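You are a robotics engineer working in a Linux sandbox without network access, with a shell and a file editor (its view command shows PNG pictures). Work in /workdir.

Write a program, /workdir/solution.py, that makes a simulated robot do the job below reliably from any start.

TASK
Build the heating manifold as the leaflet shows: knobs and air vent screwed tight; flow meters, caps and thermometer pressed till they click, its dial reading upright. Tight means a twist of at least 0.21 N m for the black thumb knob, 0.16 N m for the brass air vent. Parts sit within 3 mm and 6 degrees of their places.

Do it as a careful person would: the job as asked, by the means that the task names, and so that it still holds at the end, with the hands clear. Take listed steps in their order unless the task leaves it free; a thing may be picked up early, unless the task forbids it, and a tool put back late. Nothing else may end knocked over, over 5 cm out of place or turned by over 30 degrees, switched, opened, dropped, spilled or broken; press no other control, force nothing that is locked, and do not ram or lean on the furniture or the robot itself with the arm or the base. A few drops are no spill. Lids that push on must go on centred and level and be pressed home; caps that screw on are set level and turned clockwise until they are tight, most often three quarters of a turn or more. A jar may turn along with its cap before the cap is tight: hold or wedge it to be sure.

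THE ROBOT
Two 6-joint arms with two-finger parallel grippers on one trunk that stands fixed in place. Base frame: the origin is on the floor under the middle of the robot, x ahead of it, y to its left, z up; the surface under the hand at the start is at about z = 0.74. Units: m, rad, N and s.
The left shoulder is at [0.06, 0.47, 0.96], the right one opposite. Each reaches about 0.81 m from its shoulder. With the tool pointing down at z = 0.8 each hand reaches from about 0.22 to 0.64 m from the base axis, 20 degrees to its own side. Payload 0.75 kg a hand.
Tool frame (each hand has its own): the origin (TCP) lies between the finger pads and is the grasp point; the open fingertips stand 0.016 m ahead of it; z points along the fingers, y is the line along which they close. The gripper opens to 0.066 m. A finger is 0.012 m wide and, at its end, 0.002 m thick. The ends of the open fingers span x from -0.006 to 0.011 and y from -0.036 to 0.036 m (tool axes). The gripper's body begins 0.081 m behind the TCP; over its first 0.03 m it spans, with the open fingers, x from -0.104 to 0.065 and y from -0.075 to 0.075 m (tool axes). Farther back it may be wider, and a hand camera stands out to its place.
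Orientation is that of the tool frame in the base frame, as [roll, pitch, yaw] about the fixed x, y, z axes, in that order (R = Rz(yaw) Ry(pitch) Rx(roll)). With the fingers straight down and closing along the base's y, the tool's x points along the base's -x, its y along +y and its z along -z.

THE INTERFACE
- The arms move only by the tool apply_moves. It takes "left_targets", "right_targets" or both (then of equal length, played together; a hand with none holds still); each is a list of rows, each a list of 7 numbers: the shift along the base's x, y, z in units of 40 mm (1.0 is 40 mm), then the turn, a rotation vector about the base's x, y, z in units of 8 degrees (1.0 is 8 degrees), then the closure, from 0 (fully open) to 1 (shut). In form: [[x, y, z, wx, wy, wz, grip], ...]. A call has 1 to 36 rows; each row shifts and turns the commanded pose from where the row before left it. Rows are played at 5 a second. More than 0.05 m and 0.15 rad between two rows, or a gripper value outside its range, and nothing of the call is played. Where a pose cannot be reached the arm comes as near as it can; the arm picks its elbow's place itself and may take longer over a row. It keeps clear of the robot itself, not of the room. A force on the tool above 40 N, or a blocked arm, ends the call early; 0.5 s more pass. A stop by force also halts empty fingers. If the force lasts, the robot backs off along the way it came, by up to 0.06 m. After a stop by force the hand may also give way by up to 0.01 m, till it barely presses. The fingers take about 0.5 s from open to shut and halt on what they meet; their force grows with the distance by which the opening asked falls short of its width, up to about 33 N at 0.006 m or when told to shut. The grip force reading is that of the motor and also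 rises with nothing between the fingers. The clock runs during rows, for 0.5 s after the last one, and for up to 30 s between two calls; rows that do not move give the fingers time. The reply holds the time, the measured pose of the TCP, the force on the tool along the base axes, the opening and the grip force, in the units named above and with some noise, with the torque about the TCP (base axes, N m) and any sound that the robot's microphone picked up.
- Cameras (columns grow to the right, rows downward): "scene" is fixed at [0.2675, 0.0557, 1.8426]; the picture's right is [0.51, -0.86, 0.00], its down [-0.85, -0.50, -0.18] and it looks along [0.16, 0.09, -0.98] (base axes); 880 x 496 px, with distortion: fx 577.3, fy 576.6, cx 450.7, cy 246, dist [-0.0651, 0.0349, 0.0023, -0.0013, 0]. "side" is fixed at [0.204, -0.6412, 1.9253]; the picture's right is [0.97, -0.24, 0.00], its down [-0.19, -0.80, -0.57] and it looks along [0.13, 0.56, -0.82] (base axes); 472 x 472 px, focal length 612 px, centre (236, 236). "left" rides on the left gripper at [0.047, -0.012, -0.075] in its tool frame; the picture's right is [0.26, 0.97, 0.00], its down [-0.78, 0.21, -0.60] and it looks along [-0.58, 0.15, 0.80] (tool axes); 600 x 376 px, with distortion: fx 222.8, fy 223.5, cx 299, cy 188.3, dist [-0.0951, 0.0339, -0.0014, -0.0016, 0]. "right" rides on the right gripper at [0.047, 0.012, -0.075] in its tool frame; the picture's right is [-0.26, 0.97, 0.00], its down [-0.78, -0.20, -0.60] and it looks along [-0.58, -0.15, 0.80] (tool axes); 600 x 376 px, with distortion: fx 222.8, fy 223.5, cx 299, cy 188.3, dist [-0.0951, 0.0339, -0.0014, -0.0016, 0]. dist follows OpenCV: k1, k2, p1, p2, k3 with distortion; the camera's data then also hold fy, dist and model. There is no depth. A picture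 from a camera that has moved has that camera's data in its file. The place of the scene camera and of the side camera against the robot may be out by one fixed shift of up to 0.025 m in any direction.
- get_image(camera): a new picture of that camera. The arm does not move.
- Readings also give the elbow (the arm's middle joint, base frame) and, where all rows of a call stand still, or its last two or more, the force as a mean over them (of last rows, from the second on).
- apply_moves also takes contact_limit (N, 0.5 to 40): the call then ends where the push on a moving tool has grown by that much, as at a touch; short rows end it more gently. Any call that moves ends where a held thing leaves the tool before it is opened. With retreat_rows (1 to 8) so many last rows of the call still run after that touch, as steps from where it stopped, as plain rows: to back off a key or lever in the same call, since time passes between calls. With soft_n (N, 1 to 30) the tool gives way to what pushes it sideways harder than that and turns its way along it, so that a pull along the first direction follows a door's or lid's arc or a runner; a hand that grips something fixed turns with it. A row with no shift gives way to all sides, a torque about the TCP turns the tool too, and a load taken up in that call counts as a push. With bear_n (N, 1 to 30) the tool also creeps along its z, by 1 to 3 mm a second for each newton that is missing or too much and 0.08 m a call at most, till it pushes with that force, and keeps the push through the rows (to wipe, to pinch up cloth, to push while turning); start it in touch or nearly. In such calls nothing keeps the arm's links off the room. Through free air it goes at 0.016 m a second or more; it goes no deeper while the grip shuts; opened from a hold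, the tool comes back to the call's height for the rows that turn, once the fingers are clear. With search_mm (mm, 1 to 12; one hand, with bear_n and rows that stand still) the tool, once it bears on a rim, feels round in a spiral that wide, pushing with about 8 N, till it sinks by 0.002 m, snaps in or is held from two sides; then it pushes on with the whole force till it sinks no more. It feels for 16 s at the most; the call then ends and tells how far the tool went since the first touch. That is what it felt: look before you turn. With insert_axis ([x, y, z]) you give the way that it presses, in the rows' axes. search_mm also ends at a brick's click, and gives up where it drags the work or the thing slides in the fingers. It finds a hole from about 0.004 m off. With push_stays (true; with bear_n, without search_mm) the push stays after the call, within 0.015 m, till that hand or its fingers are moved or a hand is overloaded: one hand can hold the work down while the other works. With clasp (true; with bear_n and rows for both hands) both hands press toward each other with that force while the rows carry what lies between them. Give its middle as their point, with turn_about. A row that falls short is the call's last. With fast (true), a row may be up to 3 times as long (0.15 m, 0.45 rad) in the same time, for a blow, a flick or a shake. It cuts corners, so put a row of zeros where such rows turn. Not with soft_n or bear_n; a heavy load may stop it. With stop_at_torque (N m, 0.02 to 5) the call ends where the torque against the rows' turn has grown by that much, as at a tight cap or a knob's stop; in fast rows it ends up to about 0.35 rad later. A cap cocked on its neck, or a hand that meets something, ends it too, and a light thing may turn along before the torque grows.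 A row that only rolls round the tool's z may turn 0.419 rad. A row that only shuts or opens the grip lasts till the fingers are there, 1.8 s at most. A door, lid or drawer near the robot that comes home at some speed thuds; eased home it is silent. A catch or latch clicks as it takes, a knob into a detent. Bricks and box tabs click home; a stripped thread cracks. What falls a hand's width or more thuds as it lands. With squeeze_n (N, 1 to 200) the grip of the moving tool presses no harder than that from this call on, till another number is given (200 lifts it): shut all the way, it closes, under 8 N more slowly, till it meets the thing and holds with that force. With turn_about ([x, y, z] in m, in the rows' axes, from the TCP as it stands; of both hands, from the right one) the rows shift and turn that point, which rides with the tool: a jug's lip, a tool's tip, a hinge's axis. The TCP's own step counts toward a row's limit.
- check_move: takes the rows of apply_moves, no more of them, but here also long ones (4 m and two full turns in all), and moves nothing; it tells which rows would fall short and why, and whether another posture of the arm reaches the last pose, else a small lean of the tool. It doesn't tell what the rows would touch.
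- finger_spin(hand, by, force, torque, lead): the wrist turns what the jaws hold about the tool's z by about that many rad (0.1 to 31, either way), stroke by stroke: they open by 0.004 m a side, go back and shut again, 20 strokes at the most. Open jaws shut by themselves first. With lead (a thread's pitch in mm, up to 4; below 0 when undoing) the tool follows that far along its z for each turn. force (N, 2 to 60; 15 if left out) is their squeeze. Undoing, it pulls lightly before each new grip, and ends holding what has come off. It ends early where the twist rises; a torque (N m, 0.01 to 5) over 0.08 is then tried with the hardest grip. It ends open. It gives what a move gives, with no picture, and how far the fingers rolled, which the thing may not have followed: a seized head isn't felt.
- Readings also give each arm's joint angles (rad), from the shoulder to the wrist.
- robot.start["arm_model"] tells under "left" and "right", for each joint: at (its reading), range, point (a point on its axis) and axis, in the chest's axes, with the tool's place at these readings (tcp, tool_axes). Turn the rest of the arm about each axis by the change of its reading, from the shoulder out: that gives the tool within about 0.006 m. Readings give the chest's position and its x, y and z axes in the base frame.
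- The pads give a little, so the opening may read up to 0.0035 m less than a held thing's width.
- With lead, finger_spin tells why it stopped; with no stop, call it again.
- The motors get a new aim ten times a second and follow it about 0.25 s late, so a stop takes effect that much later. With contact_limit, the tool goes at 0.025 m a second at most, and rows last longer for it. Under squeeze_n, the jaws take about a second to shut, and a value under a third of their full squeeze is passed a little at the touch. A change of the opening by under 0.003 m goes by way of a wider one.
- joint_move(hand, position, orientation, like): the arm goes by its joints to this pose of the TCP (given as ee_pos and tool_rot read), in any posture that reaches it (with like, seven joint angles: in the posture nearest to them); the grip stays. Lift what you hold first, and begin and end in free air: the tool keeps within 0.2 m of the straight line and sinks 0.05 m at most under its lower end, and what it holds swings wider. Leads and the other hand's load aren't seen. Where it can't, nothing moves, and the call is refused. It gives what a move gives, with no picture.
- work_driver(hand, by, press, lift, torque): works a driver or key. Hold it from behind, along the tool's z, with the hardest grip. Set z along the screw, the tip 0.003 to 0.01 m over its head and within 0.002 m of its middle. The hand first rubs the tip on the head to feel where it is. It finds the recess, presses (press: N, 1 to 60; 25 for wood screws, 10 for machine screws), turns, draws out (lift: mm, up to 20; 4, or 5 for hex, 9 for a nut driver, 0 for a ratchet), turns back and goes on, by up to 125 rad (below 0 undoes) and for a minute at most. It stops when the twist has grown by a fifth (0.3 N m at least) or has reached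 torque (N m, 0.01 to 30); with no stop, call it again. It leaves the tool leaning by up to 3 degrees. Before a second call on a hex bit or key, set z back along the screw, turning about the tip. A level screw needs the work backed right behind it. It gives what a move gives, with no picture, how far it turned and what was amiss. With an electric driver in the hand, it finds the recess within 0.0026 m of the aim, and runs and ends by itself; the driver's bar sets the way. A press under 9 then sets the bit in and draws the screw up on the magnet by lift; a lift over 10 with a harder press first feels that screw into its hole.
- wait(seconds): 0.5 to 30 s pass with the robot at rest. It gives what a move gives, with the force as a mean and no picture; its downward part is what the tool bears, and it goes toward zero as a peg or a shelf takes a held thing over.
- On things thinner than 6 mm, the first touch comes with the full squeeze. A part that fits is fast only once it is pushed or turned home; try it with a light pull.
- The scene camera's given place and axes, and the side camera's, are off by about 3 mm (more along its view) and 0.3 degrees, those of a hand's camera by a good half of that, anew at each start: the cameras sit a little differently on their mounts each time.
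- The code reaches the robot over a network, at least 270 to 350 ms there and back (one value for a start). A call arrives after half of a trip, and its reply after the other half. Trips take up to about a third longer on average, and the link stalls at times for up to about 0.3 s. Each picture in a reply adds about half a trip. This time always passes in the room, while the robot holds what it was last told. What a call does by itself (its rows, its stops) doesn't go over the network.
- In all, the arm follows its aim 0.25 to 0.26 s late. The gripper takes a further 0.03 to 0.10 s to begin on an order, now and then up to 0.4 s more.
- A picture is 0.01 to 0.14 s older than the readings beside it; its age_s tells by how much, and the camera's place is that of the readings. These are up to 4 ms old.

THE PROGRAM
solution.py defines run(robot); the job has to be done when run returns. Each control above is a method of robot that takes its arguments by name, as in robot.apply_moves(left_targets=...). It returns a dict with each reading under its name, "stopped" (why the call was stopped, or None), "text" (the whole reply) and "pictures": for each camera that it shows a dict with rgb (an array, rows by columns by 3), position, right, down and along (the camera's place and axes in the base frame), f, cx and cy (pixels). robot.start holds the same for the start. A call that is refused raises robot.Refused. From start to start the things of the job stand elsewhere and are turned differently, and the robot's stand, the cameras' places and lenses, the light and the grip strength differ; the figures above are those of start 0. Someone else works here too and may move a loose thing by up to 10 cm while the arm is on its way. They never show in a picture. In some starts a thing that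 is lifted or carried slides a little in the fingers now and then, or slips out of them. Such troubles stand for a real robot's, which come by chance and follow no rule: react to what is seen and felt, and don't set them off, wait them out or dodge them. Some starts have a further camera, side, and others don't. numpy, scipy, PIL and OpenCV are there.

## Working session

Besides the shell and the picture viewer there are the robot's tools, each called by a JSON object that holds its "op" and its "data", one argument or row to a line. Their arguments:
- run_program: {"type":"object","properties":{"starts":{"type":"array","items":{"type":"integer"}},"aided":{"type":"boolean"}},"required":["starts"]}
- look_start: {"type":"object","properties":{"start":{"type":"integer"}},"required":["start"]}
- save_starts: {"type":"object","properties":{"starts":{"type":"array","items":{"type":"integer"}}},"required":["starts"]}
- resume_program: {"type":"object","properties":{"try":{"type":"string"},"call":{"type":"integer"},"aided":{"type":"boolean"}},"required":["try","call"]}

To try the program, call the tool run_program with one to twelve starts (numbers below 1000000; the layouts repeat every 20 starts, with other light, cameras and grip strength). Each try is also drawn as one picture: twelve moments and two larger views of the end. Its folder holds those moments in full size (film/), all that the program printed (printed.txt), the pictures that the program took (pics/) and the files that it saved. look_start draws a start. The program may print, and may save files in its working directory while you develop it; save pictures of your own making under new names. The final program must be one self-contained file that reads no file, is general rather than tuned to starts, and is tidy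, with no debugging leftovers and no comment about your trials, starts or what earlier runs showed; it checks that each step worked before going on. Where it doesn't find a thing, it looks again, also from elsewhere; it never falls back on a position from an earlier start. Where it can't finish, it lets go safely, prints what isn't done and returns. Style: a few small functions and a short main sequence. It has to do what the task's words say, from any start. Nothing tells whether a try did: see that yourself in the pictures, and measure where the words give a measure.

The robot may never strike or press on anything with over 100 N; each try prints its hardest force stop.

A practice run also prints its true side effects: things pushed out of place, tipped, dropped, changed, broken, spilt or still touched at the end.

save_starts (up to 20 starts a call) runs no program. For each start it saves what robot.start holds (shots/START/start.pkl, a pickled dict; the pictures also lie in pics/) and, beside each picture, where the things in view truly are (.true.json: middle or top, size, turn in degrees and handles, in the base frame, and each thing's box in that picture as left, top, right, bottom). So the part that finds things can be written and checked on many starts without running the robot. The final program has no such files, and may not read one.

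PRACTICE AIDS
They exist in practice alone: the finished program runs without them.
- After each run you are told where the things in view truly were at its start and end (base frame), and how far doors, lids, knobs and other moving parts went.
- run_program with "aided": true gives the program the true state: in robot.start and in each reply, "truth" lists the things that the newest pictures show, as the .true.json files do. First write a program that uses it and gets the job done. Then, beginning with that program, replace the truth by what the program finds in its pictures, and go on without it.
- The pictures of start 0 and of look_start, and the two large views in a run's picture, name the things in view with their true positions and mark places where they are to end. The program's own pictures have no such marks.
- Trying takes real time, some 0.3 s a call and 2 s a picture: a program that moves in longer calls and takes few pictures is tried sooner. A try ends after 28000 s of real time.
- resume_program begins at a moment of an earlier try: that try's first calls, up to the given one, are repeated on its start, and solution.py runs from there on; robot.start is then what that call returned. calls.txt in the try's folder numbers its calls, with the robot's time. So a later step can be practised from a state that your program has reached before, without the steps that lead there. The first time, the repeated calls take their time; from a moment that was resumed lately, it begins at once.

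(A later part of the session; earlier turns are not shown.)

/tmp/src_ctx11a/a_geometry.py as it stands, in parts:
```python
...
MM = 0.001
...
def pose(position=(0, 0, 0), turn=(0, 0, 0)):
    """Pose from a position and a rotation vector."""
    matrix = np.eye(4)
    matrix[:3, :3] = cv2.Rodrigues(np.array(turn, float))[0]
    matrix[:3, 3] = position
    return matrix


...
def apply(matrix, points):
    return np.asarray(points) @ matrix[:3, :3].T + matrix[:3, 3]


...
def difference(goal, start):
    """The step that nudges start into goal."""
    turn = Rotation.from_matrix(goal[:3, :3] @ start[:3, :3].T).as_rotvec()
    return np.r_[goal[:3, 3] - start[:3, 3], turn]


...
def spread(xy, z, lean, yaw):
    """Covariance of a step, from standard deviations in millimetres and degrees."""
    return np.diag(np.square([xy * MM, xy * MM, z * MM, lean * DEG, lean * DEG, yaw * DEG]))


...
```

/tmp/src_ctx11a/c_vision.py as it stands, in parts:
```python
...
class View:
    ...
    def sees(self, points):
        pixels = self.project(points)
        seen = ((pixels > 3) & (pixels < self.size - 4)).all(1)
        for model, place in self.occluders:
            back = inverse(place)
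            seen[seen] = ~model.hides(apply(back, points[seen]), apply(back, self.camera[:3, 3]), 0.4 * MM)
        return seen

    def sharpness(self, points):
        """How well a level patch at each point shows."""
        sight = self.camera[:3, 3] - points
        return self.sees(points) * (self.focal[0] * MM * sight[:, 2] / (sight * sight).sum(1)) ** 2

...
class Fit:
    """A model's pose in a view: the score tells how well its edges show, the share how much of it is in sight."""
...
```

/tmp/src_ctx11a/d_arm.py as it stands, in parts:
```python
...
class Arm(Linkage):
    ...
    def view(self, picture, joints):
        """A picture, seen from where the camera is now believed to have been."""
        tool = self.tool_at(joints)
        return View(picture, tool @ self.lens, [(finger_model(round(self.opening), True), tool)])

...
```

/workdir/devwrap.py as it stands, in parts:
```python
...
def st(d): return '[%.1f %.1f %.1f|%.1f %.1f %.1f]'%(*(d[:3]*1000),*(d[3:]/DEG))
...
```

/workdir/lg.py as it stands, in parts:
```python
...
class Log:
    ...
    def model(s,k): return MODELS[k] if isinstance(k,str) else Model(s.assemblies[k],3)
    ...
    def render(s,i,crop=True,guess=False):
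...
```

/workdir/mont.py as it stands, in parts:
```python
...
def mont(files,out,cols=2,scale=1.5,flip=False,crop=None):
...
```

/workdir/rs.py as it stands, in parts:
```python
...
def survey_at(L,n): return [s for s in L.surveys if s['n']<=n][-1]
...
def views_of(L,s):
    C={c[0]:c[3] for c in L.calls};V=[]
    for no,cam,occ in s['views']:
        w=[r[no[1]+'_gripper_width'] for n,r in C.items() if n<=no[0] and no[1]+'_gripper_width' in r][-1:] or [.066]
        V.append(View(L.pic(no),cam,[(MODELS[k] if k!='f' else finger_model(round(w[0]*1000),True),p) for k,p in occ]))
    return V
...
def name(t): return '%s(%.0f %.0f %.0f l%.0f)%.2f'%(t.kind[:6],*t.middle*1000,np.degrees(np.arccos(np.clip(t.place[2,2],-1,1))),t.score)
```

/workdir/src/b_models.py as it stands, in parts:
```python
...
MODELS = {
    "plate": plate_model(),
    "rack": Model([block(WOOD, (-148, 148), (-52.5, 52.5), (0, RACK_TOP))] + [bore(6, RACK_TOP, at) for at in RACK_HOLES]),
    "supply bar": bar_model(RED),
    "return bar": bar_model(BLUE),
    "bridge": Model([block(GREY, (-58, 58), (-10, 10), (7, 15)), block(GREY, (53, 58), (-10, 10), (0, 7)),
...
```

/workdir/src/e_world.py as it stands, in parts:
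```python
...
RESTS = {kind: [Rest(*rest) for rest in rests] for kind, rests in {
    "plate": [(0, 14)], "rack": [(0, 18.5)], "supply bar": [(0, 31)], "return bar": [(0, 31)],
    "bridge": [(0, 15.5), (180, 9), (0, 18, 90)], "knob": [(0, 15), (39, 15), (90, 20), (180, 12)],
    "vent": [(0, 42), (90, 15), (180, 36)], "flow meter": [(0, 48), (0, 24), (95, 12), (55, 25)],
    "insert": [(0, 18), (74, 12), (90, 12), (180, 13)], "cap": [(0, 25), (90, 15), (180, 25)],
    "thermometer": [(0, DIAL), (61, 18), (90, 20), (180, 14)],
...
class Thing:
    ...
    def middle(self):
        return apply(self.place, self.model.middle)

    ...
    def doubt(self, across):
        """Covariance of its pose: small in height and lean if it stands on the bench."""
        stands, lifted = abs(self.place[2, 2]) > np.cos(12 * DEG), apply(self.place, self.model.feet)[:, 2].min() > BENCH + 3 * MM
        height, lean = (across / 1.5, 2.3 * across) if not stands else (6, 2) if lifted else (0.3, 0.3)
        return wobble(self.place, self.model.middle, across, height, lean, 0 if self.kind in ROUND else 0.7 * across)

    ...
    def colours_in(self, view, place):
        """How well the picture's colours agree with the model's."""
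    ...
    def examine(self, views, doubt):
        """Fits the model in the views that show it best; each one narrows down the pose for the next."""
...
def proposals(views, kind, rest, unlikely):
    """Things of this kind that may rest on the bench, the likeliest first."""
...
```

{"op": "run_program", "data": {
  "starts": [217,219,220,221,225,227,228,233,1042,1049],
  "aided": true
}}

```text
start 217: the program ran to its end; ended at 2357 s after 1077 calls; force stops 0; side effects: none; picture: runs/030_start217/film.png
truly, at the start (base frame, m): red-banded supply bar middle [0.345, 0.09, 0.762], turned 88.0 degrees; blue-banded return bar middle [0.27, 0.02, 0.762], turned -89.0 degrees; clamp bridge middle [0.248, -0.195, 0.747], turned 13.0 degrees; clamp bridge middle [0.346, -0.227, 0.747], turned -36.0 degrees; brass valve insert middle [0.289, 0.208, 0.754], turned -103.0 degrees; brass valve insert middle [0.221, 0.151, 0.754], turned 95.0 degrees; brass valve insert middle [0.335, 0.424, 0.754], turned 96.0 degrees; brass valve insert middle [0.4, 0.41, 0.754], turned -125.0 degrees; black thumb knob middle [0.387, -0.133, 0.749], turned -176.0 degrees; black thumb knob middle [0.589, -0.026, 0.749], turned -174.0 degrees; flow meter middle [0.46, 0.415, 0.769], turned 176.0 degrees; blue valve cap middle [0.589, 0.081, 0.757], turned -96.0 degrees; flow meter middle [0.227, 0.198, 0.769], turned -157.0 degrees; blue valve cap middle [0.493, -0.196, 0.757], turned -65.0 degrees; flow meter middle [0.23, 0.351, 0.769], turned 12.0 degrees; blue valve cap middle [0.526, -0.258, 0.757], turned -60.0 degrees
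truly, at the end (base frame, m): red-banded supply bar middle [0.506, 0.05, 0.786], turned -90.0 degrees; blue-banded return bar middle [0.432, 0.049, 0.786], turned -90.0 degrees; clamp bridge middle [0.475, -0.072, 0.794], turned -90.0 degrees; clamp bridge middle [0.476, 0.172, 0.794], turned 90.0 degrees; brass valve insert middle [0.44, 0.049, 0.809], turned -143.0 degrees; brass valve insert middle [0.439, 0.133, 0.809], turned 55.0 degrees; brass valve insert middle [0.439, 0.091, 0.809], turned 15.0 degrees; black thumb knob middle [0.476, -0.072, 0.811], turned 110.0 degrees; black thumb knob middle [0.476, 0.172, 0.811], turned 85.0 degrees; flow meter middle [0.513, 0.05, 0.824], turned -105.0 degrees; blue valve cap middle [0.439, 0.007, 0.812], turned -49.0 degrees; flow meter middle [0.513, 0.092, 0.824], turned -87.0 degrees; blue valve cap middle [0.439, 0.133, 0.812], turned -122.0 degrees; flow meter middle [0.513, 0.134, 0.824], turned 71.0 degrees; blue valve cap middle [0.439, 0.091, 0.812], turned -109.0 degrees; flow meter middle [0.513, 0.008, 0.824], turned -63.0 degrees
The manifold is built.
calls 1077 clock 2356 real 3066 cpu 86 rss 290

start 219: the program ran to its end; ended at 1241 s after 531 calls; force stops 0; side effects: none; picture: runs/030_start219/film.png
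truly, at the start (base frame, m): red-banded supply bar middle [0.378, 0.169, 0.762], turned -93.0 degrees; blue-banded return bar middle [0.306, 0.15, 0.762], turned -90.0 degrees; clamp bridge middle [0.573, -0.048, 0.747], turned 100.0 degrees; clamp bridge middle [0.342, -0.097, 0.747], turned -10.0 degrees; brass valve insert middle [0.249, 0.248, 0.754], turned 101.0 degrees; brass valve insert middle [0.364, 0.554, 0.754], turned 68.0 degrees; brass valve insert middle [0.453, 0.586, 0.754], turned 55.0 degrees; brass valve insert middle [0.452, 0.326, 0.754], turned -81.0 degrees; black thumb knob middle [0.484, -0.158, 0.749], turned -81.0 degrees; black thumb knob middle [0.554, -0.117, 0.749], turned 33.0 degrees; flow meter middle [0.443, 0.513, 0.769], turned -93.0 degrees; blue valve cap middle [0.668, 0.079, 0.757], turned 140.0 degrees; flow meter middle [0.653, 0.402, 0.769], turned -1.0 degrees; blue valve cap middle [0.419, -0.138, 0.757], turned -92.0 degrees; flow meter middle [0.572, 0.526, 0.769], turned -35.0 degrees; blue valve cap middle [0.642, -0.182, 0.757], turned 180.0 degrees
truly, at the end (base frame, m): red-banded supply bar middle [0.555, 0.15, 0.786], turned -90.0 degrees; blue-banded return bar middle [0.482, 0.151, 0.786], turned -90.0 degrees; clamp bridge middle [0.526, 0.273, 0.805], turned -90.0 degrees; clamp bridge middle [0.623, 0.271, 0.777], turned -90.0 degrees; brass valve insert middle [0.249, 0.248, 0.754], turned 101.0 degrees; brass valve insert middle [0.364, 0.554, 0.754], turned 68.0 degrees; brass valve insert middle [0.453, 0.586, 0.754], turned 55.0 degrees; brass valve insert middle [0.452, 0.326, 0.754], turned -81.0 degrees; black thumb knob middle [0.484, -0.158, 0.749], turned -81.0 degrees; black thumb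 knob middle [0.554, -0.117, 0.749], turned 33.0 degrees; flow meter middle [0.443, 0.513, 0.769], turned -93.0 degrees; blue valve cap middle [0.402, 0.636, 0.757], turned -17.0 degrees; flow meter middle [0.653, 0.402, 0.769], turned -1.0 degrees; blue valve cap middle [0.419, -0.138, 0.757], turned -92.0 degrees; flow meter middle [0.572, 0.526, 0.769], turned -35.0 degrees; blue valve cap middle [0.642, -0.182, 0.757], turned 180.0 degrees
Step 3, bridge: stopped in row 8 (left hand): the held thing left the tool; the commanded pose is now the measured one
Step 3, bridge: the bridge does not sit in its place
Step 3, bridge: the bridge does not sit in its place
Step 3, bridge: the bridge does not sit in its place
Step 3, bridge: the bridge does not sit in its place
Not done: bridge, bridge, knob, knob, vent, flow meter, flow meter, flow meter, flow meter, insert, insert, insert, insert, cap, cap, cap, cap, thermometer
calls 531 clock 1240 real 1601 cpu 191 rss 275

start 220: the program ran to its end; ended at 2563 s after 1220 calls; force stops 0; side effects: none; picture: runs/030_start220/film.png
truly, at the start (base frame, m): red-banded supply bar middle [0.374, 0.113, 0.762], turned -92.0 degrees; blue-banded return bar middle [0.29, 0.049, 0.762], turned -86.0 degrees; clamp bridge middle [0.331, -0.21, 0.747], turned 17.0 degrees; clamp bridge middle [0.5, -0.119, 0.747], turned 98.0 degrees; brass valve insert middle [0.367, 0.493, 0.754], turned -83.0 degrees; brass valve insert middle [0.518, 0.265, 0.754], turned -8.0 degrees; brass valve insert middle [0.428, 0.056, 0.754], turned -10.0 degrees; brass valve insert middle [0.467, 0.517, 0.754], turned -95.0 degrees; black thumb knob middle [0.644, -0.203, 0.749], turned 107.0 degrees; black thumb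 knob middle [0.64, -0.092, 0.749], turned -36.0 degrees; flow meter middle [0.254, 0.349, 0.769], turned 24.0 degrees; blue valve cap middle [0.516, -0.217, 0.757], turned -168.0 degrees; flow meter middle [0.271, 0.276, 0.769], turned 14.0 degrees; blue valve cap middle [0.639, 0.044, 0.757], turned -170.0 degrees; flow meter middle [0.286, 0.43, 0.769], turned -91.0 degrees; blue valve cap middle [0.41, -0.174, 0.757], turned -148.0 degrees
truly, at the end (base frame, m): red-banded supply bar middle [0.555, 0.1, 0.786], turned -90.0 degrees; blue-banded return bar middle [0.482, 0.101, 0.786], turned -90.0 degrees; clamp bridge middle [0.525, -0.022, 0.794], turned 90.0 degrees; clamp bridge middle [0.526, 0.222, 0.794], turned -90.0 degrees; brass valve insert middle [0.489, 0.143, 0.809], turned -74.0 degrees; brass valve insert middle [0.489, 0.185, 0.809], turned 41.0 degrees; brass valve insert middle [0.489, 0.059, 0.809], turned -19.0 degrees; brass valve insert middle [0.489, 0.1, 0.809], turned -136.0 degrees; black thumb knob middle [0.526, 0.222, 0.811], turned 123.0 degrees; black thumb knob middle [0.526, -0.022, 0.811], turned -91.0 degrees; flow meter middle [0.563, 0.142, 0.824], turned 103.0 degrees; blue valve cap middle [0.489, 0.143, 0.812], turned -123.0 degrees; flow meter middle [0.563, 0.058, 0.824], turned 146.0 degrees; blue valve cap middle [0.489, 0.059, 0.812], turned 109.0 degrees; flow meter middle [0.563, 0.1, 0.824], turned -4.0 degrees; blue valve cap middle [0.489, 0.185, 0.812], turned 153.0 degrees
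The manifold is built.
calls 1220 clock 2563 real 3337 cpu 93 rss 267

start 221: the program ran to its end; ended at 2562 s after 1173 calls; force stops 0; side effects: none; picture: runs/030_start221/film.png
truly, at the start (base frame, m): red-banded supply bar middle [0.372, 0.01, 0.762], turned 92.0 degrees; blue-banded return bar middle [0.226, 0.042, 0.762], turned 88.0 degrees; clamp bridge middle [0.434, -0.171, 0.747], turned 106.0 degrees; clamp bridge middle [0.568, -0.112, 0.747], turned -17.0 degrees; brass valve insert middle [0.462, 0.216, 0.754], turned 88.0 degrees; brass valve insert middle [0.584, 0.334, 0.754], turned -177.0 degrees; brass valve insert middle [0.367, 0.18, 0.754], turned -12.0 degrees; brass valve insert middle [0.309, 0.182, 0.754], turned -111.0 degrees; black thumb knob middle [0.384, -0.318, 0.749], turned 87.0 degrees; black thumb knob middle [0.607, 0.031, 0.749], turned -157.0 degrees; flow meter middle [0.214, 0.266, 0.769], turned 23.0 degrees; blue valve cap middle [0.312, -0.167, 0.757], turned -35.0 degrees; flow meter middle [0.304, 0.091, 0.769], turned 135.0 degrees; blue valve cap middle [0.684, -0.187, 0.757], turned -162.0 degrees; flow meter middle [0.515, 0.413, 0.769], turned -92.0 degrees; blue valve cap middle [0.454, -0.262, 0.757], turned -171.0 degrees
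truly, at the end (base frame, m): red-banded supply bar middle [0.506, 0.05, 0.786], turned -90.0 degrees; blue-banded return bar middle [0.432, 0.049, 0.786], turned -90.0 degrees; clamp bridge middle [0.476, 0.172, 0.794], turned -90.0 degrees; clamp bridge middle [0.477, -0.072, 0.794], turned -90.0 degrees; brass valve insert middle [0.44, 0.133, 0.809], turned -82.0 degrees; brass valve insert middle [0.44, 0.007, 0.809], turned 155.0 degrees; brass valve insert middle [0.439, 0.05, 0.809], turned -12.0 degrees; brass valve insert middle [0.44, 0.091, 0.809], turned -120.0 degrees; black thumb knob middle [0.476, -0.072, 0.811], turned 21.0 degrees; black thumb knob middle [0.476, 0.172, 0.811], turned 43.0 degrees; flow meter middle [0.513, 0.134, 0.824], turned 152.0 degrees; blue valve cap middle [0.439, 0.049, 0.812], turned -150.0 degrees; flow meter middle [0.513, 0.05, 0.824], turned -175.0 degrees; blue valve cap middle [0.439, 0.091, 0.812], turned -121.0 degrees; flow meter middle [0.513, 0.008, 0.824], turned -30.0 degrees; blue valve cap middle [0.439, 0.007, 0.812], turned -164.0 degrees
The manifold is built.
calls 1173 clock 2562 real 3603 cpu 111 rss 314

start 225: the program ran to its end; ended at 2414 s after 1076 calls; force stops 0; side effects: none; picture: runs/030_start225/film.png
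truly, at the start (base frame, m): red-banded supply bar middle [0.336, 0.05, 0.762], turned -90.0 degrees; blue-banded return bar middle [0.257, -0.023, 0.762], turned 96.0 degrees; clamp bridge middle [0.383, -0.002, 0.747], turned -2.0 degrees; clamp bridge middle [0.235, -0.253, 0.747], turned 8.0 degrees; brass valve insert middle [0.42, 0.372, 0.754], turned 102.0 degrees; brass valve insert middle [0.23, 0.221, 0.754], turned -21.0 degrees; brass valve insert middle [0.608, 0.254, 0.754], turned -49.0 degrees; brass valve insert middle [0.432, 0.216, 0.754], turned -96.0 degrees; black thumb knob middle [0.671, -0.175, 0.749], turned -138.0 degrees; black thumb knob middle [0.437, -0.287, 0.749], turned -67.0 degrees; flow meter middle [0.591, 0.404, 0.769], turned 95.0 degrees; blue valve cap middle [0.439, -0.176, 0.757], turned 142.0 degrees; flow meter middle [0.538, 0.404, 0.75], turned 2.0 degrees; blue valve cap middle [0.317, -0.255, 0.757], turned -176.0 degrees; flow meter middle [0.224, 0.35, 0.769], turned -68.0 degrees; blue valve cap middle [0.602, 0.151, 0.757], turned 69.0 degrees
truly, at the end (base frame, m): red-banded supply bar middle [0.505, 0.051, 0.786], turned -90.0 degrees; blue-banded return bar middle [0.431, 0.051, 0.786], turned -90.0 degrees; clamp bridge middle [0.476, 0.172, 0.794], turned 90.0 degrees; clamp bridge middle [0.476, -0.072, 0.794], turned -90.0 degrees; brass valve insert middle [0.439, 0.05, 0.809], turned 129.0 degrees; brass valve insert middle [0.439, 0.092, 0.809], turned -61.0 degrees; brass valve insert middle [0.438, 0.009, 0.809], turned -80.0 degrees; brass valve insert middle [0.439, 0.135, 0.809], turned -54.0 degrees; black thumb knob middle [0.476, -0.072, 0.811], turned 159.0 degrees; black thumb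 knob middle [0.476, 0.172, 0.811], turned -46.0 degrees; flow meter middle [0.513, 0.009, 0.824], turned 16.0 degrees; blue valve cap middle [0.439, 0.008, 0.812], turned 171.0 degrees; flow meter middle [0.513, 0.135, 0.824], turned 154.0 degrees; blue valve cap middle [0.439, 0.092, 0.812], turned -13.0 degrees; flow meter middle [0.513, 0.093, 0.824], turned 21.0 degrees; blue valve cap middle [0.439, 0.134, 0.812], turned 100.0 degrees
The manifold is built.
calls 1076 clock 2414 real 3139 cpu 89 rss 313

start 227: the program ran to its end; ended at 2378 s after 1126 calls; force stops 0; side effects: none; picture: runs/030_start227/film.png
truly, at the start (base frame, m): red-banded supply bar middle [0.345, 0.017, 0.762], turned -82.0 degrees; blue-banded return bar middle [0.241, -0.008, 0.762], turned -86.0 degrees; clamp bridge middle [0.476, -0.214, 0.747], turned -101.0 degrees; clamp bridge middle [0.323, -0.3, 0.747], turned -73.0 degrees; brass valve insert middle [0.271, 0.172, 0.754], turned 29.0 degrees; brass valve insert middle [0.606, 0.409, 0.754], turned 110.0 degrees; brass valve insert middle [0.594, 0.073, 0.754], turned -20.0 degrees; brass valve insert middle [0.536, 0.377, 0.754], turned 16.0 degrees; black thumb knob middle [0.66, -0.233, 0.749], turned 109.0 degrees; black thumb knob middle [0.262, -0.186, 0.749], turned 58.0 degrees; flow meter middle [0.219, 0.218, 0.769], turned 98.0 degrees; blue valve cap middle [0.575, -0.315, 0.757], turned 44.0 degrees; flow meter middle [0.629, 0.263, 0.769], turned -68.0 degrees; blue valve cap middle [0.327, -0.222, 0.757], turned -132.0 degrees; flow meter middle [0.29, 0.422, 0.769], turned -170.0 degrees; blue valve cap middle [0.685, -0.136, 0.757], turned -21.0 degrees
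truly, at the end (base frame, m): red-banded supply bar middle [0.505, 0.05, 0.786], turned -90.0 degrees; blue-banded return bar middle [0.432, 0.051, 0.786], turned -90.0 degrees; clamp bridge middle [0.476, -0.073, 0.794], turned -90.0 degrees; clamp bridge middle [0.476, 0.172, 0.794], turned 90.0 degrees; brass valve insert middle [0.44, 0.135, 0.809], turned 46.0 degrees; brass valve insert middle [0.44, 0.051, 0.809], turned 70.0 degrees; brass valve insert middle [0.439, 0.009, 0.809], turned 110.0 degrees; brass valve insert middle [0.439, 0.093, 0.809], turned -43.0 degrees; black thumb knob middle [0.476, 0.172, 0.811], turned 157.0 degrees; black thumb knob middle [0.476, -0.072, 0.811], turned -55.0 degrees; flow meter middle [0.513, 0.092, 0.824], turned -162.0 degrees; blue valve cap middle [0.439, 0.009, 0.812], turned 53.0 degrees; flow meter middle [0.513, 0.008, 0.824], turned -99.0 degrees; blue valve cap middle [0.439, 0.093, 0.812], turned 118.0 degrees; flow meter middle [0.513, 0.134, 0.824], turned -130.0 degrees; blue valve cap middle [0.439, 0.135, 0.812], turned 5.0 degrees
The manifold is built.
calls 1126 clock 2378 real 3165 cpu 94 rss 275

start 228: the program ran to its end; ended at 2402 s after 1126 calls; force stops 0; side effects: none; picture: runs/030_start228/film.png
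truly, at the start (base frame, m): red-banded supply bar middle [0.329, 0.072, 0.762], turned -90.0 degrees; blue-banded return bar middle [0.247, 0.051, 0.762], turned -93.0 degrees; clamp bridge middle [0.223, -0.217, 0.747], turned 175.0 degrees; clamp bridge middle [0.361, -0.24, 0.747], turned -27.0 degrees; brass valve insert middle [0.349, 0.419, 0.754], turned 175.0 degrees; brass valve insert middle [0.403, 0.424, 0.754], turned -29.0 degrees; brass valve insert middle [0.708, 0.256, 0.754], turned -25.0 degrees; brass valve insert middle [0.383, 0.041, 0.754], turned 158.0 degrees; black thumb knob middle [0.542, -0.308, 0.749], turned -164.0 degrees; black thumb knob middle [0.292, -0.174, 0.749], turned -5.0 degrees; flow meter middle [0.308, 0.481, 0.769], turned 169.0 degrees; blue valve cap middle [0.325, -0.12, 0.757], turned -62.0 degrees; flow meter middle [0.307, 0.414, 0.769], turned -156.0 degrees; blue valve cap middle [0.605, 0.024, 0.757], turned -154.0 degrees; flow meter middle [0.589, 0.163, 0.769], turned -44.0 degrees; blue valve cap middle [0.637, -0.161, 0.757], turned -179.0 degrees
truly, at the end (base frame, m): red-banded supply bar middle [0.506, 0.05, 0.786], turned -90.0 degrees; blue-banded return bar middle [0.432, 0.049, 0.786], turned -90.0 degrees; clamp bridge middle [0.477, -0.072, 0.794], turned -89.0 degrees; clamp bridge middle [0.477, 0.171, 0.794], turned 90.0 degrees; brass valve insert middle [0.439, 0.091, 0.809], turned 95.0 degrees; brass valve insert middle [0.439, 0.05, 0.809], turned -89.0 degrees; brass valve insert middle [0.439, 0.007, 0.809], turned 127.0 degrees; black thumb knob middle [0.476, 0.172, 0.811], turned -148.0 degrees; black thumb knob middle [0.476, -0.072, 0.811], turned -103.0 degrees; flow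 meter middle [0.513, 0.134, 0.824], turned 90.0 degrees; blue valve cap middle [0.439, 0.049, 0.812], turned -61.0 degrees; flow meter middle [0.513, 0.092, 0.824], turned 124.0 degrees; blue valve cap middle [0.439, 0.007, 0.812], turned -64.0 degrees; flow meter middle [0.513, 0.05, 0.824], turned -54.0 degrees; blue valve cap middle [0.439, 0.091, 0.812], turned -169.0 degrees; flow meter middle [0.513, 0.008, 0.824], turned -43.0 degrees
Step 5, knob: the knob is not where it was
The manifold is built.
calls 1126 clock 2402 real 3223 cpu 114 rss 291

start 233: the program ran to its end; ended at 2023 s after 809 calls; force stops 0; side effects: none; picture: runs/030_start233/film.png
truly, at the start (base frame, m): red-banded supply bar middle [0.385, 0.078, 0.762], turned 102.0 degrees; blue-banded return bar middle [0.287, 0.055, 0.762], turned -88.0 degrees; clamp bridge middle [0.404, -0.159, 0.747], turned -149.0 degrees; clamp bridge middle [0.287, -0.191, 0.747], turned -17.0 degrees; brass valve insert middle [0.259, 0.305, 0.754], turned 137.0 degrees; brass valve insert middle [0.571, 0.395, 0.754], turned -13.0 degrees; brass valve insert middle [0.258, 0.237, 0.754], turned 28.0 degrees; brass valve insert middle [0.484, 0.265, 0.761], turned -90.0 degrees; black thumb knob middle [0.543, -0.209, 0.749], turned -85.0 degrees; black thumb knob middle [0.486, -0.152, 0.749], turned 71.0 degrees; flow meter middle [0.563, 0.213, 0.769], turned 56.0 degrees; blue valve cap middle [0.377, -0.258, 0.757], turned 107.0 degrees; flow meter middle [0.427, 0.414, 0.769], turned 71.0 degrees; blue valve cap middle [0.614, -0.166, 0.757], turned -152.0 degrees; flow meter middle [0.521, 0.448, 0.769], turned 6.0 degrees; blue valve cap middle [0.651, 0.029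, 0.757], turned 52.0 degrees
truly, at the end (base frame, m): red-banded supply bar middle [0.555, 0.049, 0.786], turned -90.0 degrees; blue-banded return bar middle [0.482, 0.049, 0.786], turned -90.0 degrees; clamp bridge middle [0.526, -0.073, 0.794], turned -91.0 degrees; clamp bridge middle [0.526, 0.172, 0.794], turned 90.0 degrees; brass valve insert middle [0.259, 0.305, 0.754], turned 137.0 degrees; brass valve insert middle [0.571, 0.395, 0.754], turned -13.0 degrees; brass valve insert middle [0.258, 0.237, 0.754], turned 28.0 degrees; brass valve insert middle [0.484, 0.265, 0.761], turned -90.0 degrees; black thumb knob middle [0.526, -0.072, 0.811], turned -115.0 degrees; black thumb knob middle [0.526, 0.172, 0.811], turned 94.0 degrees; flow meter middle [0.563, 0.213, 0.769], turned 56.0 degrees; blue valve cap middle [0.377, -0.258, 0.757], turned 107.0 degrees; flow meter middle [0.427, 0.414, 0.769], turned 71.0 degrees; blue valve cap middle [0.614, -0.166, 0.757], turned -152.0 degrees; flow meter middle [0.521, 0.448, 0.769], turned 6.0 degrees; blue valve cap middle [0.681, 0.334, 0.757], turned 31.0 degrees
Step 7, vent: the vent is not where it was
Step 7, vent: no vent in sight
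Step 7, vent: no vent in sight
Step 7, vent: no vent in sight
Step 7, vent: no vent in sight
Not done: vent, flow meter, flow meter, flow meter, flow meter, insert, insert, insert, insert, cap, cap, cap, cap, thermometer
calls 809 clock 2023 real 2561 cpu 198 rss 325

start 1042: the program ran to its end; ended at 2778 s after 1183 calls; force stops 0; side effects: none; picture: runs/030_start1042/film.png
truly, at the start (base frame, m): red-banded supply bar middle [0.322, 0.026, 0.762], turned -91.0 degrees; blue-banded return bar middle [0.242, 0.049, 0.762], turned -94.0 degrees; clamp bridge middle [0.249, -0.18, 0.747], turned 10.0 degrees; clamp bridge middle [0.605, -0.311, 0.747], turned -111.0 degrees; brass valve insert middle [0.253, 0.228, 0.754], turned -71.0 degrees; brass valve insert middle [0.208, 0.268, 0.754], turned 51.0 degrees; brass valve insert middle [0.391, -0.019, 0.754], turned -132.0 degrees; brass valve insert middle [0.605, 0.33, 0.754], turned -6.0 degrees; black thumb knob middle [0.422, -0.164, 0.749], turned -26.0 degrees; black thumb knob middle [0.588, -0.142, 0.749], turned 99.0 degrees; flow meter middle [0.437, 0.391, 0.769], turned -171.0 degrees; blue valve cap middle [0.611, 0.008, 0.757], turned 142.0 degrees; flow meter middle [0.351, 0.194, 0.769], turned -91.0 degrees; blue valve cap middle [0.48, -0.261, 0.757], turned -117.0 degrees; flow meter middle [0.408, 0.217, 0.769], turned -159.0 degrees; blue valve cap middle [0.632, 0.159, 0.757], turned 14.0 degrees
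truly, at the end (base frame, m): red-banded supply bar middle [0.505, 0.05, 0.786], turned -90.0 degrees; blue-banded return bar middle [0.432, 0.051, 0.786], turned -90.0 degrees; clamp bridge middle [0.476, -0.072, 0.795], turned -90.0 degrees; clamp bridge middle [0.476, 0.172, 0.794], turned 88.0 degrees; brass valve insert middle [0.253, 0.228, 0.754], turned -71.0 degrees; brass valve insert middle [0.208, 0.268, 0.754], turned 51.0 degrees; brass valve insert middle [0.391, -0.019, 0.754], turned -132.0 degrees; brass valve insert middle [0.439, 0.008, 0.809], turned -83.0 degrees; black thumb knob middle [0.476, 0.172, 0.811], turned 55.0 degrees; black thumb knob middle [0.588, -0.142, 0.749], turned 99.0 degrees; flow meter middle [0.437, 0.391, 0.769], turned -171.0 degrees; blue valve cap middle [0.439, 0.009, 0.812], turned 141.0 degrees; flow meter middle [0.351, 0.194, 0.769], turned -91.0 degrees; blue valve cap middle [0.48, -0.261, 0.757], turned -117.0 degrees; flow meter middle [0.408, 0.217, 0.769], turned -159.0 degrees; blue valve cap middle [0.632, 0.159, 0.757], turned 14.0 degrees
Step 3, bridge: the bridge does not sit in its place
450 [('cap', 90), ('insert', 74), ('thermometer', 60), ('knob', 84), ('vent', 84)] 16
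508 [('insert', 71), ('thermometer', 59), ('cap', 178), ('knob', 90), ('vent', 90)] 16
knob True 648
Step 6, vent: the vent does not go in
vent True 972
insert True 995
cap True 1094
thermometer True 1181
calls 1183 clock 2778 real 3398 cpu 215 rss 301

start 1049: the program ran to its end; ended at 2377 s after 990 calls; force stops 0; side effects: none; picture: runs/030_start1049/film.png
truly, at the start (base frame, m): red-banded supply bar middle [0.348, 0.096, 0.762], turned -91.0 degrees; blue-banded return bar middle [0.26, 0.123, 0.762], turned -84.0 degrees; clamp bridge middle [0.515, -0.199, 0.747], turned 1.0 degrees; clamp bridge middle [0.621, -0.225, 0.747], turned 171.0 degrees; brass valve insert middle [0.319, 0.473, 0.754], turned -137.0 degrees; brass valve insert middle [0.579, 0.185, 0.754], turned 174.0 degrees; brass valve insert middle [0.207, 0.379, 0.754], turned 93.0 degrees; brass valve insert middle [0.616, 0.341, 0.754], turned -139.0 degrees; black thumb knob middle [0.358, -0.162, 0.749], turned 126.0 degrees; black thumb knob middle [0.605, -0.015, 0.749], turned 150.0 degrees; flow meter middle [0.374, 0.453, 0.769], turned 35.0 degrees; blue valve cap middle [0.314, -0.259, 0.757], turned 83.0 degrees; flow meter middle [0.595, 0.267, 0.769], turned 149.0 degrees; blue valve cap middle [0.442, -0.122, 0.757], turned -58.0 degrees; flow meter middle [0.212, 0.33, 0.769], turned -154.0 degrees; blue valve cap middle [0.569, -0.122, 0.757], turned 100.0 degrees
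truly, at the end (base frame, m): red-banded supply bar middle [0.506, 0.1, 0.786], turned -90.0 degrees; blue-banded return bar middle [0.431, 0.101, 0.786], turned -90.0 degrees; clamp bridge middle [0.476, 0.222, 0.794], turned 90.0 degrees; clamp bridge middle [0.475, -0.022, 0.795], turned 90.0 degrees; brass valve insert middle [0.438, 0.059, 0.809], turned 174.0 degrees; brass valve insert middle [0.579, 0.185, 0.754], turned 174.0 degrees; brass valve insert middle [0.207, 0.379, 0.754], turned 93.0 degrees; brass valve insert middle [0.616, 0.341, 0.754], turned -139.0 degrees; black thumb knob middle [0.358, -0.162, 0.749], turned 126.0 degrees; black thumb knob middle [0.476, 0.222, 0.811], turned 121.0 degrees; flow meter middle [0.374, 0.453, 0.769], turned 35.0 degrees; blue valve cap middle [0.439, 0.059, 0.812], turned -84.0 degrees; flow meter middle [0.595, 0.267, 0.769], turned 149.0 degrees; blue valve cap middle [0.442, -0.122, 0.757], turned -58.0 degrees; flow meter middle [0.212, 0.33, 0.769], turned -154.0 degrees; blue valve cap middle [0.569, -0.122, 0.757], turned 100.0 degrees
350 [('cap', 89), ('thermometer', 63), ('knob', 89), ('insert', 84), ('vent', 86)] 16
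409 [('cap', 90), ('thermometer', 61), ('vent', 86), ('knob', 89), ('insert', 71)] 16
knob True 547
vent True 687
insert True 714
Step 8, cap: the cap does not go in
cap True 872
thermometer True 989
calls 990 clock 2377 real 3053 cpu 126 rss 307
```

```bash
cd /workdir; ls runs/030_start219/ runs/030_start219/film | head -30; grep -nE "TROUBLE|next_move|!!|found|^ *[0-9]+ +[0-9]+ +(bridge|cap)" runs/030_start219/log.txt | sed -E 's/ +/ /g; s/-0\.0/0/g' | cut -c1-150 | head -50
```

```text
runs/030_start219/:
calls.txt
film
film.png
log.pkl
log.txt
pics
printed.txt
solution.py

runs/030_start219/film:
00_0s.png
01_38s.png
02_76s.png
03_154s.png
04_233s.png
05_322s.png
06_441s.png
07_584s.png
08_806s.png
09_947s.png
10_1097s.png
11_1241s.png
50: 37 108 found 21 of 21, cpu 29
54: 37 108 bridge(578.0 -57.5 740.1|-0.3 0.0 y9.6) 0.80
55: 37 108 bridge(345.2 -104.3 740.0|-0.1 0 y-100.4) 0.76
59: 37 108 cap(646.9 -193.6 740.0|-0.1 0.0 y0) 0.68
60: 37 108 cap(677.8 181.9 739.9|-0.2 0.1 y0.0) 0.68
61: 37 108 cap(675.6 69.2 740.1|-0.1 0.0 y0.0) 0.68
62: 37 108 cap(422.2 -146.6 740.2|0 0.1 y0.0) 0.64
74: 37 108 next_move 0 -> Move(8.2 cap(675.6 69.2 740.1|-0.1 0.0 y0.0) L tilt49 w28 aside)
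99: 63 186 next_move 0 -> Move(0.3 supply bar(390.5 160.3 740.0|-0.2 0.1 y-3.5) L tilt18 w21 own)
180: 117 274 next_move 1 -> Move(0.1 return bar(318.3 141.6 739.9|-0.4 0.1 y-0.5) L tilt0 w21 own)
221: 143 315 next_move 2 -> Move(1.6 bridge(345.2 -104.3 740.0|-0.1 0 y-100.4) L tilt25 w20 own)
236: 153 335 !! apply_moves stopped in row 8 (left hand): the held thing left the tool; the commanded pose is now the measured one | 
237: 153 335 TROUBLE in travel : stopped in row 8 (left hand): the held thing left the tool; the commanded pose is now the measured one
276: 191 441 found 18 of 18, cpu 19
277: 191 441 bridge(363.8 -120.4 739.9|-0.2 -0.1 y-158.0) 0.66
280: 191 441 next_move 2 -> Move(2.6 bridge(363.8 -120.4 739.9|-0.2 -0.1 y-158.0) R tilt10 w20 aside)
307: 214 500 next_move 2 -> Move(0.0 bridge(325.0 5.4 740.0|0.0 0.0 y-89.3) L tilt0 w20 own)
366: 256 576 TROUBLE in check_seat : the bridge does not sit in its place
404: 292 680 found 18 of 18, cpu 22
405: 292 680 bridge(533.1 262.6 792.9|-1.1 1.4 y-0.3) 0.43
408: 292 680 next_move 2 -> Move(0.9 bridge(533.1 262.6 792.9|-1.1 1.4 y-0.3) L tilt2 w20 own)
504: 356 798 TROUBLE in check_seat : the bridge does not sit in its place
542: 392 899 found 18 of 18, cpu 38
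543: 392 899 bridge(458.8 236.4 749.1|-3.0 0.6 y89.4) 0.42
546: 392 899 next_move 2 -> Move(6.8 bridge(577.7 -57.7 740.2|-0.4 0.3 y9.6) R tilt36 w20 aside)
572: 415 970 next_move 2 -> Move(2.1 bridge(325.6 86.5 740.0|0.0 0.0 y90.5) L tilt10 w20 own)
613: 450 1033 TROUBLE in check_seat : the bridge does not sit in its place
651: 486 1136 found 18 of 18, cpu 34
652: 486 1136 bridge(533.8 259.2 797.5|-5.8 9.4 y179.5) 0.64
653: 486 1136 bridge(463.1 44.6 741.9|-2.0 -4.4 y89.5) 0.40
657: 486 1136 next_move 2 -> Move(5.8 bridge(533.8 259.2 797.5|-5.8 9.4 y179.5) L tilt18 w20 own)
715: 530 1232 TROUBLE in check_seat : the bridge does not sit in its place
```

```bash
cd /workdir && cat lz.py | head -30; cat tr.py; python3 tr.py 030_219 bridge 120 330
```

```text
# python3 lz.py 026_160 x,y,z(mm) half-width(mm) call... : crops of those calls' pictures round a point -> v/a.png
import sys;A=sys.argv[1:];sys.argv=sys.argv[:1]
exec(open('/workdir/lg.py').read().split("if __name__")[0])
L=Log(A[0]);P=np.array(A[1].split(','),float)*MM;R=float(A[2])*MM;ims=[]
cams={no[0]:cam for s in L.surveys for no,cam,_ in s['views']};cams.update({e['no'][0]:e['camera'] for e in L.events if e['no']})
ns=[]
for a in A[3:]:
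    if '-' in a: lo,hi=map(int,a.split('-'));ns+=[n for n in L.files if lo<=n<=hi]
    else: ns.append(int(a))
for n in ns:
    pic=L.pic((n,));v=View(pic,cams.get(n,camera_of(pic)));c=v.project(P);loc=apply(inverse(v.camera),P)
    if loc[2]<.02 or (c<0).any() or (c>v.size).any(): continue
    h=v.focal[0]*R/loc[2];W,H=400,300;sc=W/2/h;M=np.array([[sc,0,W/2-sc*c[0]],[0,sc,H/2-sc*c[1]]])
    im=cv2.warpAffine((255*(pic['rgb']/255.)**.75).astype(np.uint8),M,(W,H),flags=cv2.INTER_CUBIC);cv2.putText(im,'n%d'%n,(3,14),0,.5,(0,255,255),1);ims.append((sc,im[...,::-1].copy()))
if len(ims)>6 and any('-' in a for a in A[3:]): t=sorted(s for s,_ in ims)[5];ims=[i for i in ims if i[0]<=t]
mont([i for _,i in ims],'/workdir/v/a.png',3,1)
# python3 tr.py 026_165 name [from to]: how the true places of things of that name change
import pickle,sys,glob,numpy as np
f=glob.glob('runs/'+sys.argv[1].replace('_','*start'))[0];L=pickle.load(open(f+'/log.pkl','rb'));a,b=(map(int,sys.argv[3:5]) if len(sys.argv)>3 else (0,1e9));seen=[]
for n,name,kw,r in L['calls']:
    now=[(t['centre'],t.get('yaw'),t.get('tilt')) for t in r.get('truth',[]) if sys.argv[2] in t['name']]
    for c,y,t in now:
        if not any(np.linalg.norm(np.subtract(c,s[0]))<0.0009 and abs((t or 0)-(s[2] or 0))<2 and abs((y or 0)-(s[1] or 0))<3 for s in seen):
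            if a<=n<=b: print(n,'%.0f %.0f %.0f'%tuple(np.array(c)*1000),'y%s t%s'%(y,t),end=' | ')
            seen.append((c,y,t))
print()
150 340 -96 747 y-10.0 t0 | 151 341 -99 797 y-10.0 t0 | 153 360 -112 747 y113.0 t180 | 198 360 -113 748 y113.0 t180 | 199 359 -113 795 y113.0 t179 | 201 322 12 790 y-180.0 t178 | 202 321 12 789 y-180.0 t178 | 203 319 11 768 y-179.0 t179 | 204 320 13 759 y-179.0 t180 | 205 319 12 757 y-179.0 t180 | 206 319 14 754 y-180.0 t179 | 207 319 13 751 y-179.0 t179 | 208 319 12 748 y-179.0 t179 | 209 320 13 748 y-180.0 t180 | 210 322 16 750 y-179.0 t180 | 211 321 16 747 y-179.0 t180 | 227 319 17 748 y-178.0 t180 | 228 321 15 797 y-178.0 t180 | 230 529 267 866 y-91.0 t179 | 231 527 273 844 y-90.0 t180 | 233 526 273 835 y-90.0 t180 | 235 527 273 830 y-90.0 t179 | 236 528 273 823 y-90.0 t179 | 237 529 273 823 y-90.0 t172 | 238 525 274 865 y-89.0 t170 | 240 529 273 850 y-90.0 t179 | 242 527 272 834 y-90.0 t178 | 244 525 272 827 y-90.0 t178 | 245 527 273 827 y-90.0 t178 | 247 526 272 818 y-90.0 t178 | 248 527 272 802 y-90.0 t179 | 249 526 272 801 y-90.0 t180 | 303 526 273 802 y-90.0 t180 | 304 526 273 850 y-90.0 t179 | 306 537 274 866 y-90.0 t178 | 307 534 274 845 y-90.0 t178 | 309 532 271 836 y-90.0 t178 | 311 533 273 832 y-90.0 t178 | 312 534 272 827 y-90.0 t178 | 313 535 273 823 y-90.0 t179 | 314 532 275 866 y-90.0 t179 | 316 537 271 845 y-90.0 t179 | 318 534 272 837 y-90.0 t179 | 320 535 273 831 y-90.0 t179 | 321 534 274 829 y-90.0 t179 | 322 535 273 825 y-90.0 t179 | 323 536 273 823 y-90.0 t179 | 324 534 273 865 y-90.0 t177 | 326 538 271 846 y-90.0 t178 | 328 534 272 835 y-91.0 t177 | 330 536 274 829 y-91.0 t178 | 
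```

```bash
cd /workdir && cat > t_riv.py <<'EOF'
# python3 t_riv.py 030_219 call kind x,y : each rest's hypothesis near a point, view by view -> v/a.png
exec(open('rs.py').read())
L=Log(A[0]);s=survey_at(L,int(A[1]));views=views_of(L,s);kind=A[2];P=np.array(A[3].split(','),float)*MM;C=[]
for rest in RESTS[kind]:
  for k,t in enumerate(itertools.islice(proposals(views,kind,rest,s['foreign']),150)):
    if np.linalg.norm(t.middle[:2]-P)<.02:
        t.examine(views,t.doubt(3.5));print(tuple(rest),'rank',k,name(t));C.append(t);break
t=C[0];core=apply(t.place,t.model.core[::7]);w=np.array([v.sharpness(core).mean()*v.sees(core).mean()**2 for v in views]);print(w.round(2))
ims=[];C=sorted(C,key=lambda t:-t.score)[:2]
for t in C:
    for i in np.argsort(-w)[:3]:
        v=views[i];f=Fit(v,t.model,t.place,spread(1.5,1.5,.4,.3));print(i,'%.2f/%.2f'%(f.score,t.colours_in(v,f.place)),end='; ')
        L.events=[dict(no=v.picture.get('no',s['views'][i][0]),camera=v.camera,occ=[],kind=kind,place=f.place,score=f.score,n=i)];ims.append(L.render(0))
    print()
mont(ims,'v/a.png',3,.7)
EOF
python3 t_riv.py 030_219 191 bridge 364,-120; ./ll 030 219 191 256 | grep "fit#.*bridge" | head -20
```

```text
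(0, 15.5, 0) rank 1 bridge(364 -120 747 l0)0.66
(180, 9, 0) rank 1 bridge(364 -120 748 l180)0.71
(0, 18, 90) rank 1 bridge(364 -122 749 l93)0.50
[0.15 0.   0.   0.   0.01 0.47 0.21 0.32 0.   0.03 0.   0.   0.   0.   0.   0.   0.  ]
5 0.68/0.75; 193 fit#118 bridge 0.80/0.90 [-3.3 -0.7 -2.8|0.2 -0.4 0.3]
196 fit#119 bridge 0.79/0.89 [-0.1 -0.7 -3|-0.3 -0.1 0.1]
200 fit#120 bridge 0.60/0.73 [1.1 -0.4 -3.1|-0.4 0 0]
200 fit#121 bridge 0.61/0.73 [1.2 -0.6 -3.3|-1.4 0.2 0]
200 fit#122 bridge 0.64/0.73 [1.2 -0.6 -3.3|-1.5 0.3 -0.1]
202 fit#123 bridge 0.58/0.73 [-0.1 0 0.2|0 0 -0.2]
202 fit#124 bridge 0.59/0.72 [-0.1 -0.5 0.7|-0.2 -0.3 -0.2]
202 fit#125 bridge 0.59/0.72 [-0.1 -0.6 0.8|-0.2 -0.5 -0.2]
214 fit#126 bridge 0.81/0.84 [-1.2 -1.5 -3.6|0.1 -0.2 0.5]
217 fit#127 bridge 0.87/0.97 [1.9 2.1 -2.9|-0.2 -0.2 0.1]
220 fit#128 bridge 0.85/0.90 [0.1 0.2 -0.5|-0.1 -0.3 0]
229 fit#129 bridge 0.77/0.86 [-0.9 0.8 -1|0.3 -0.1 0.3]
229 fit#130 bridge 0.77/0.86 [-0.9 0.9 -1.1|0.8 -0.1 0.3]
229 fit#131 bridge 0.75/0.91 [-0.9 0.5 0|-2.1 -1.1 0]
232 fit#132 bridge 0.61/0.86 [-0.1 0 -0.4|0 0.1 -0.1]
232 fit#133 bridge 0.45/0.83 [1.9 -0.8 3.8|0.4 0.1 0.3]
232 fit#134 bridge 0.57/0.92 [6.1 -1 3.4|-0.1 1.8 0.5]
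234 fit#136 bridge 0.60/0.86 [0 0.1 -0.1|0 0 0]
234 fit#137 bridge 0.46/0.89 [1.8 -0.8 4.6|0.1 -1.2 0.5]
234 fit#138 bridge 0.52/0.87 [6.1 -0.9 3.9|-0.2 1.8 0.7]Traceback (most recent call last):
  File "/workdir/t_riv.py", line 13, in <module>
    L.events=[dict(no=v.picture.get('no',s['views'][i][0]),camera=v.camera,occ=[],kind=kind,place=f.place,score=f.score,n=i)];ims.append(L.render(0))
                                                                                                                                         ~~~~~~~~^^^
  File "<string>", line 23, in render
KeyError: 'guess'
```

View /workdir/v/a.png

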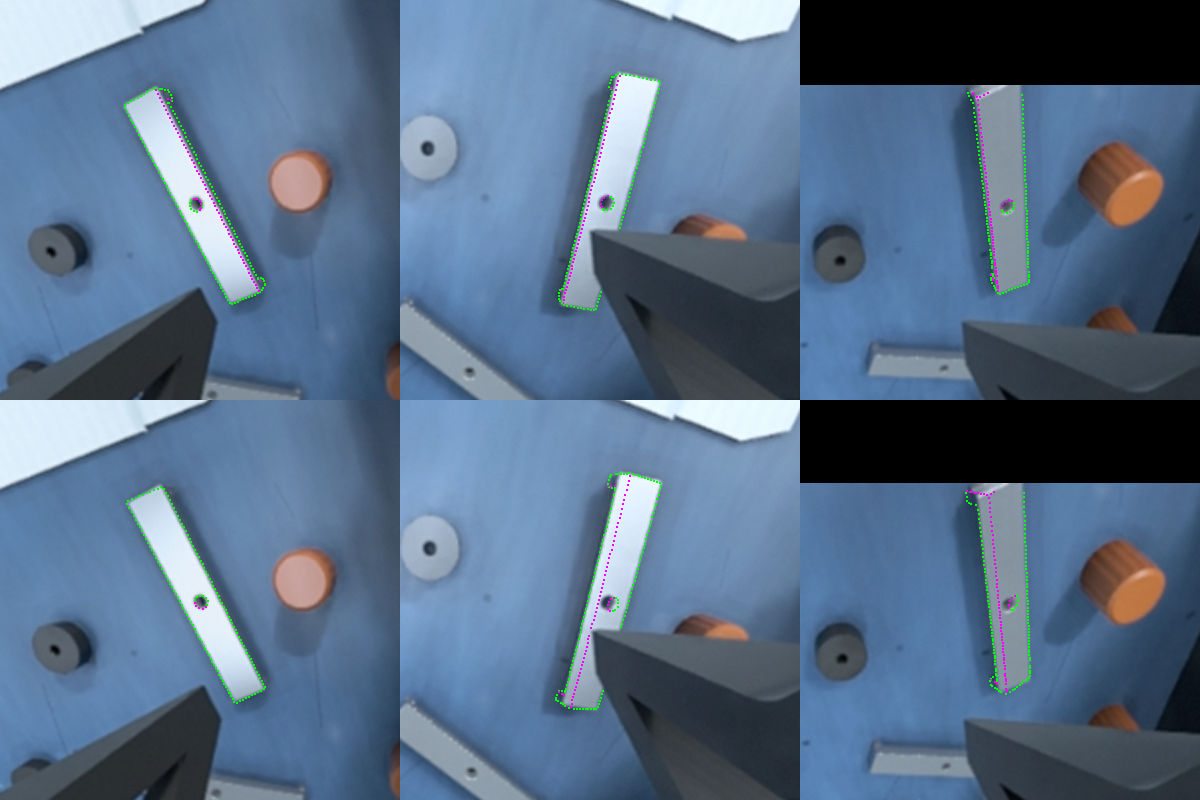

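```bash
cd /workdir && sed -i "s/place=f.place,score/place=f.place,guess=f.place,score/" t_riv.py && cat > /tmp/a.py <<'EOF'
exec(open('rs.py').read())
L=Log('030_219');ims=[];m=MODELS['bridge'];flip=pose((0,0,.022),(np.pi,0,0))
for i in (118,119,126,127,128,129):
    e=L.events[i];v=L.view(e);a=Fit(v,m,e['place'],spread(1.5,4,.5,.5));b=Fit(v,m,a.place@flip,spread(1,1,.5,.5));print(i,round(a.score,2),round(b.score,2),st(difference(a.place,e['place'])) if 0 else '')
    e['place'],e['score']=b.place,b.score;ims.append(L.render(i))
mont(ims,'v/a.png',3,.7)
EOF
python3 - < /tmp/a.py
```

```text
118 0.84 0.83 
119 0.85 0.82 
126 0.86 0.85 
127 0.87 0.83 
128 0.86 0.86 
129 0.77 0.79 
```

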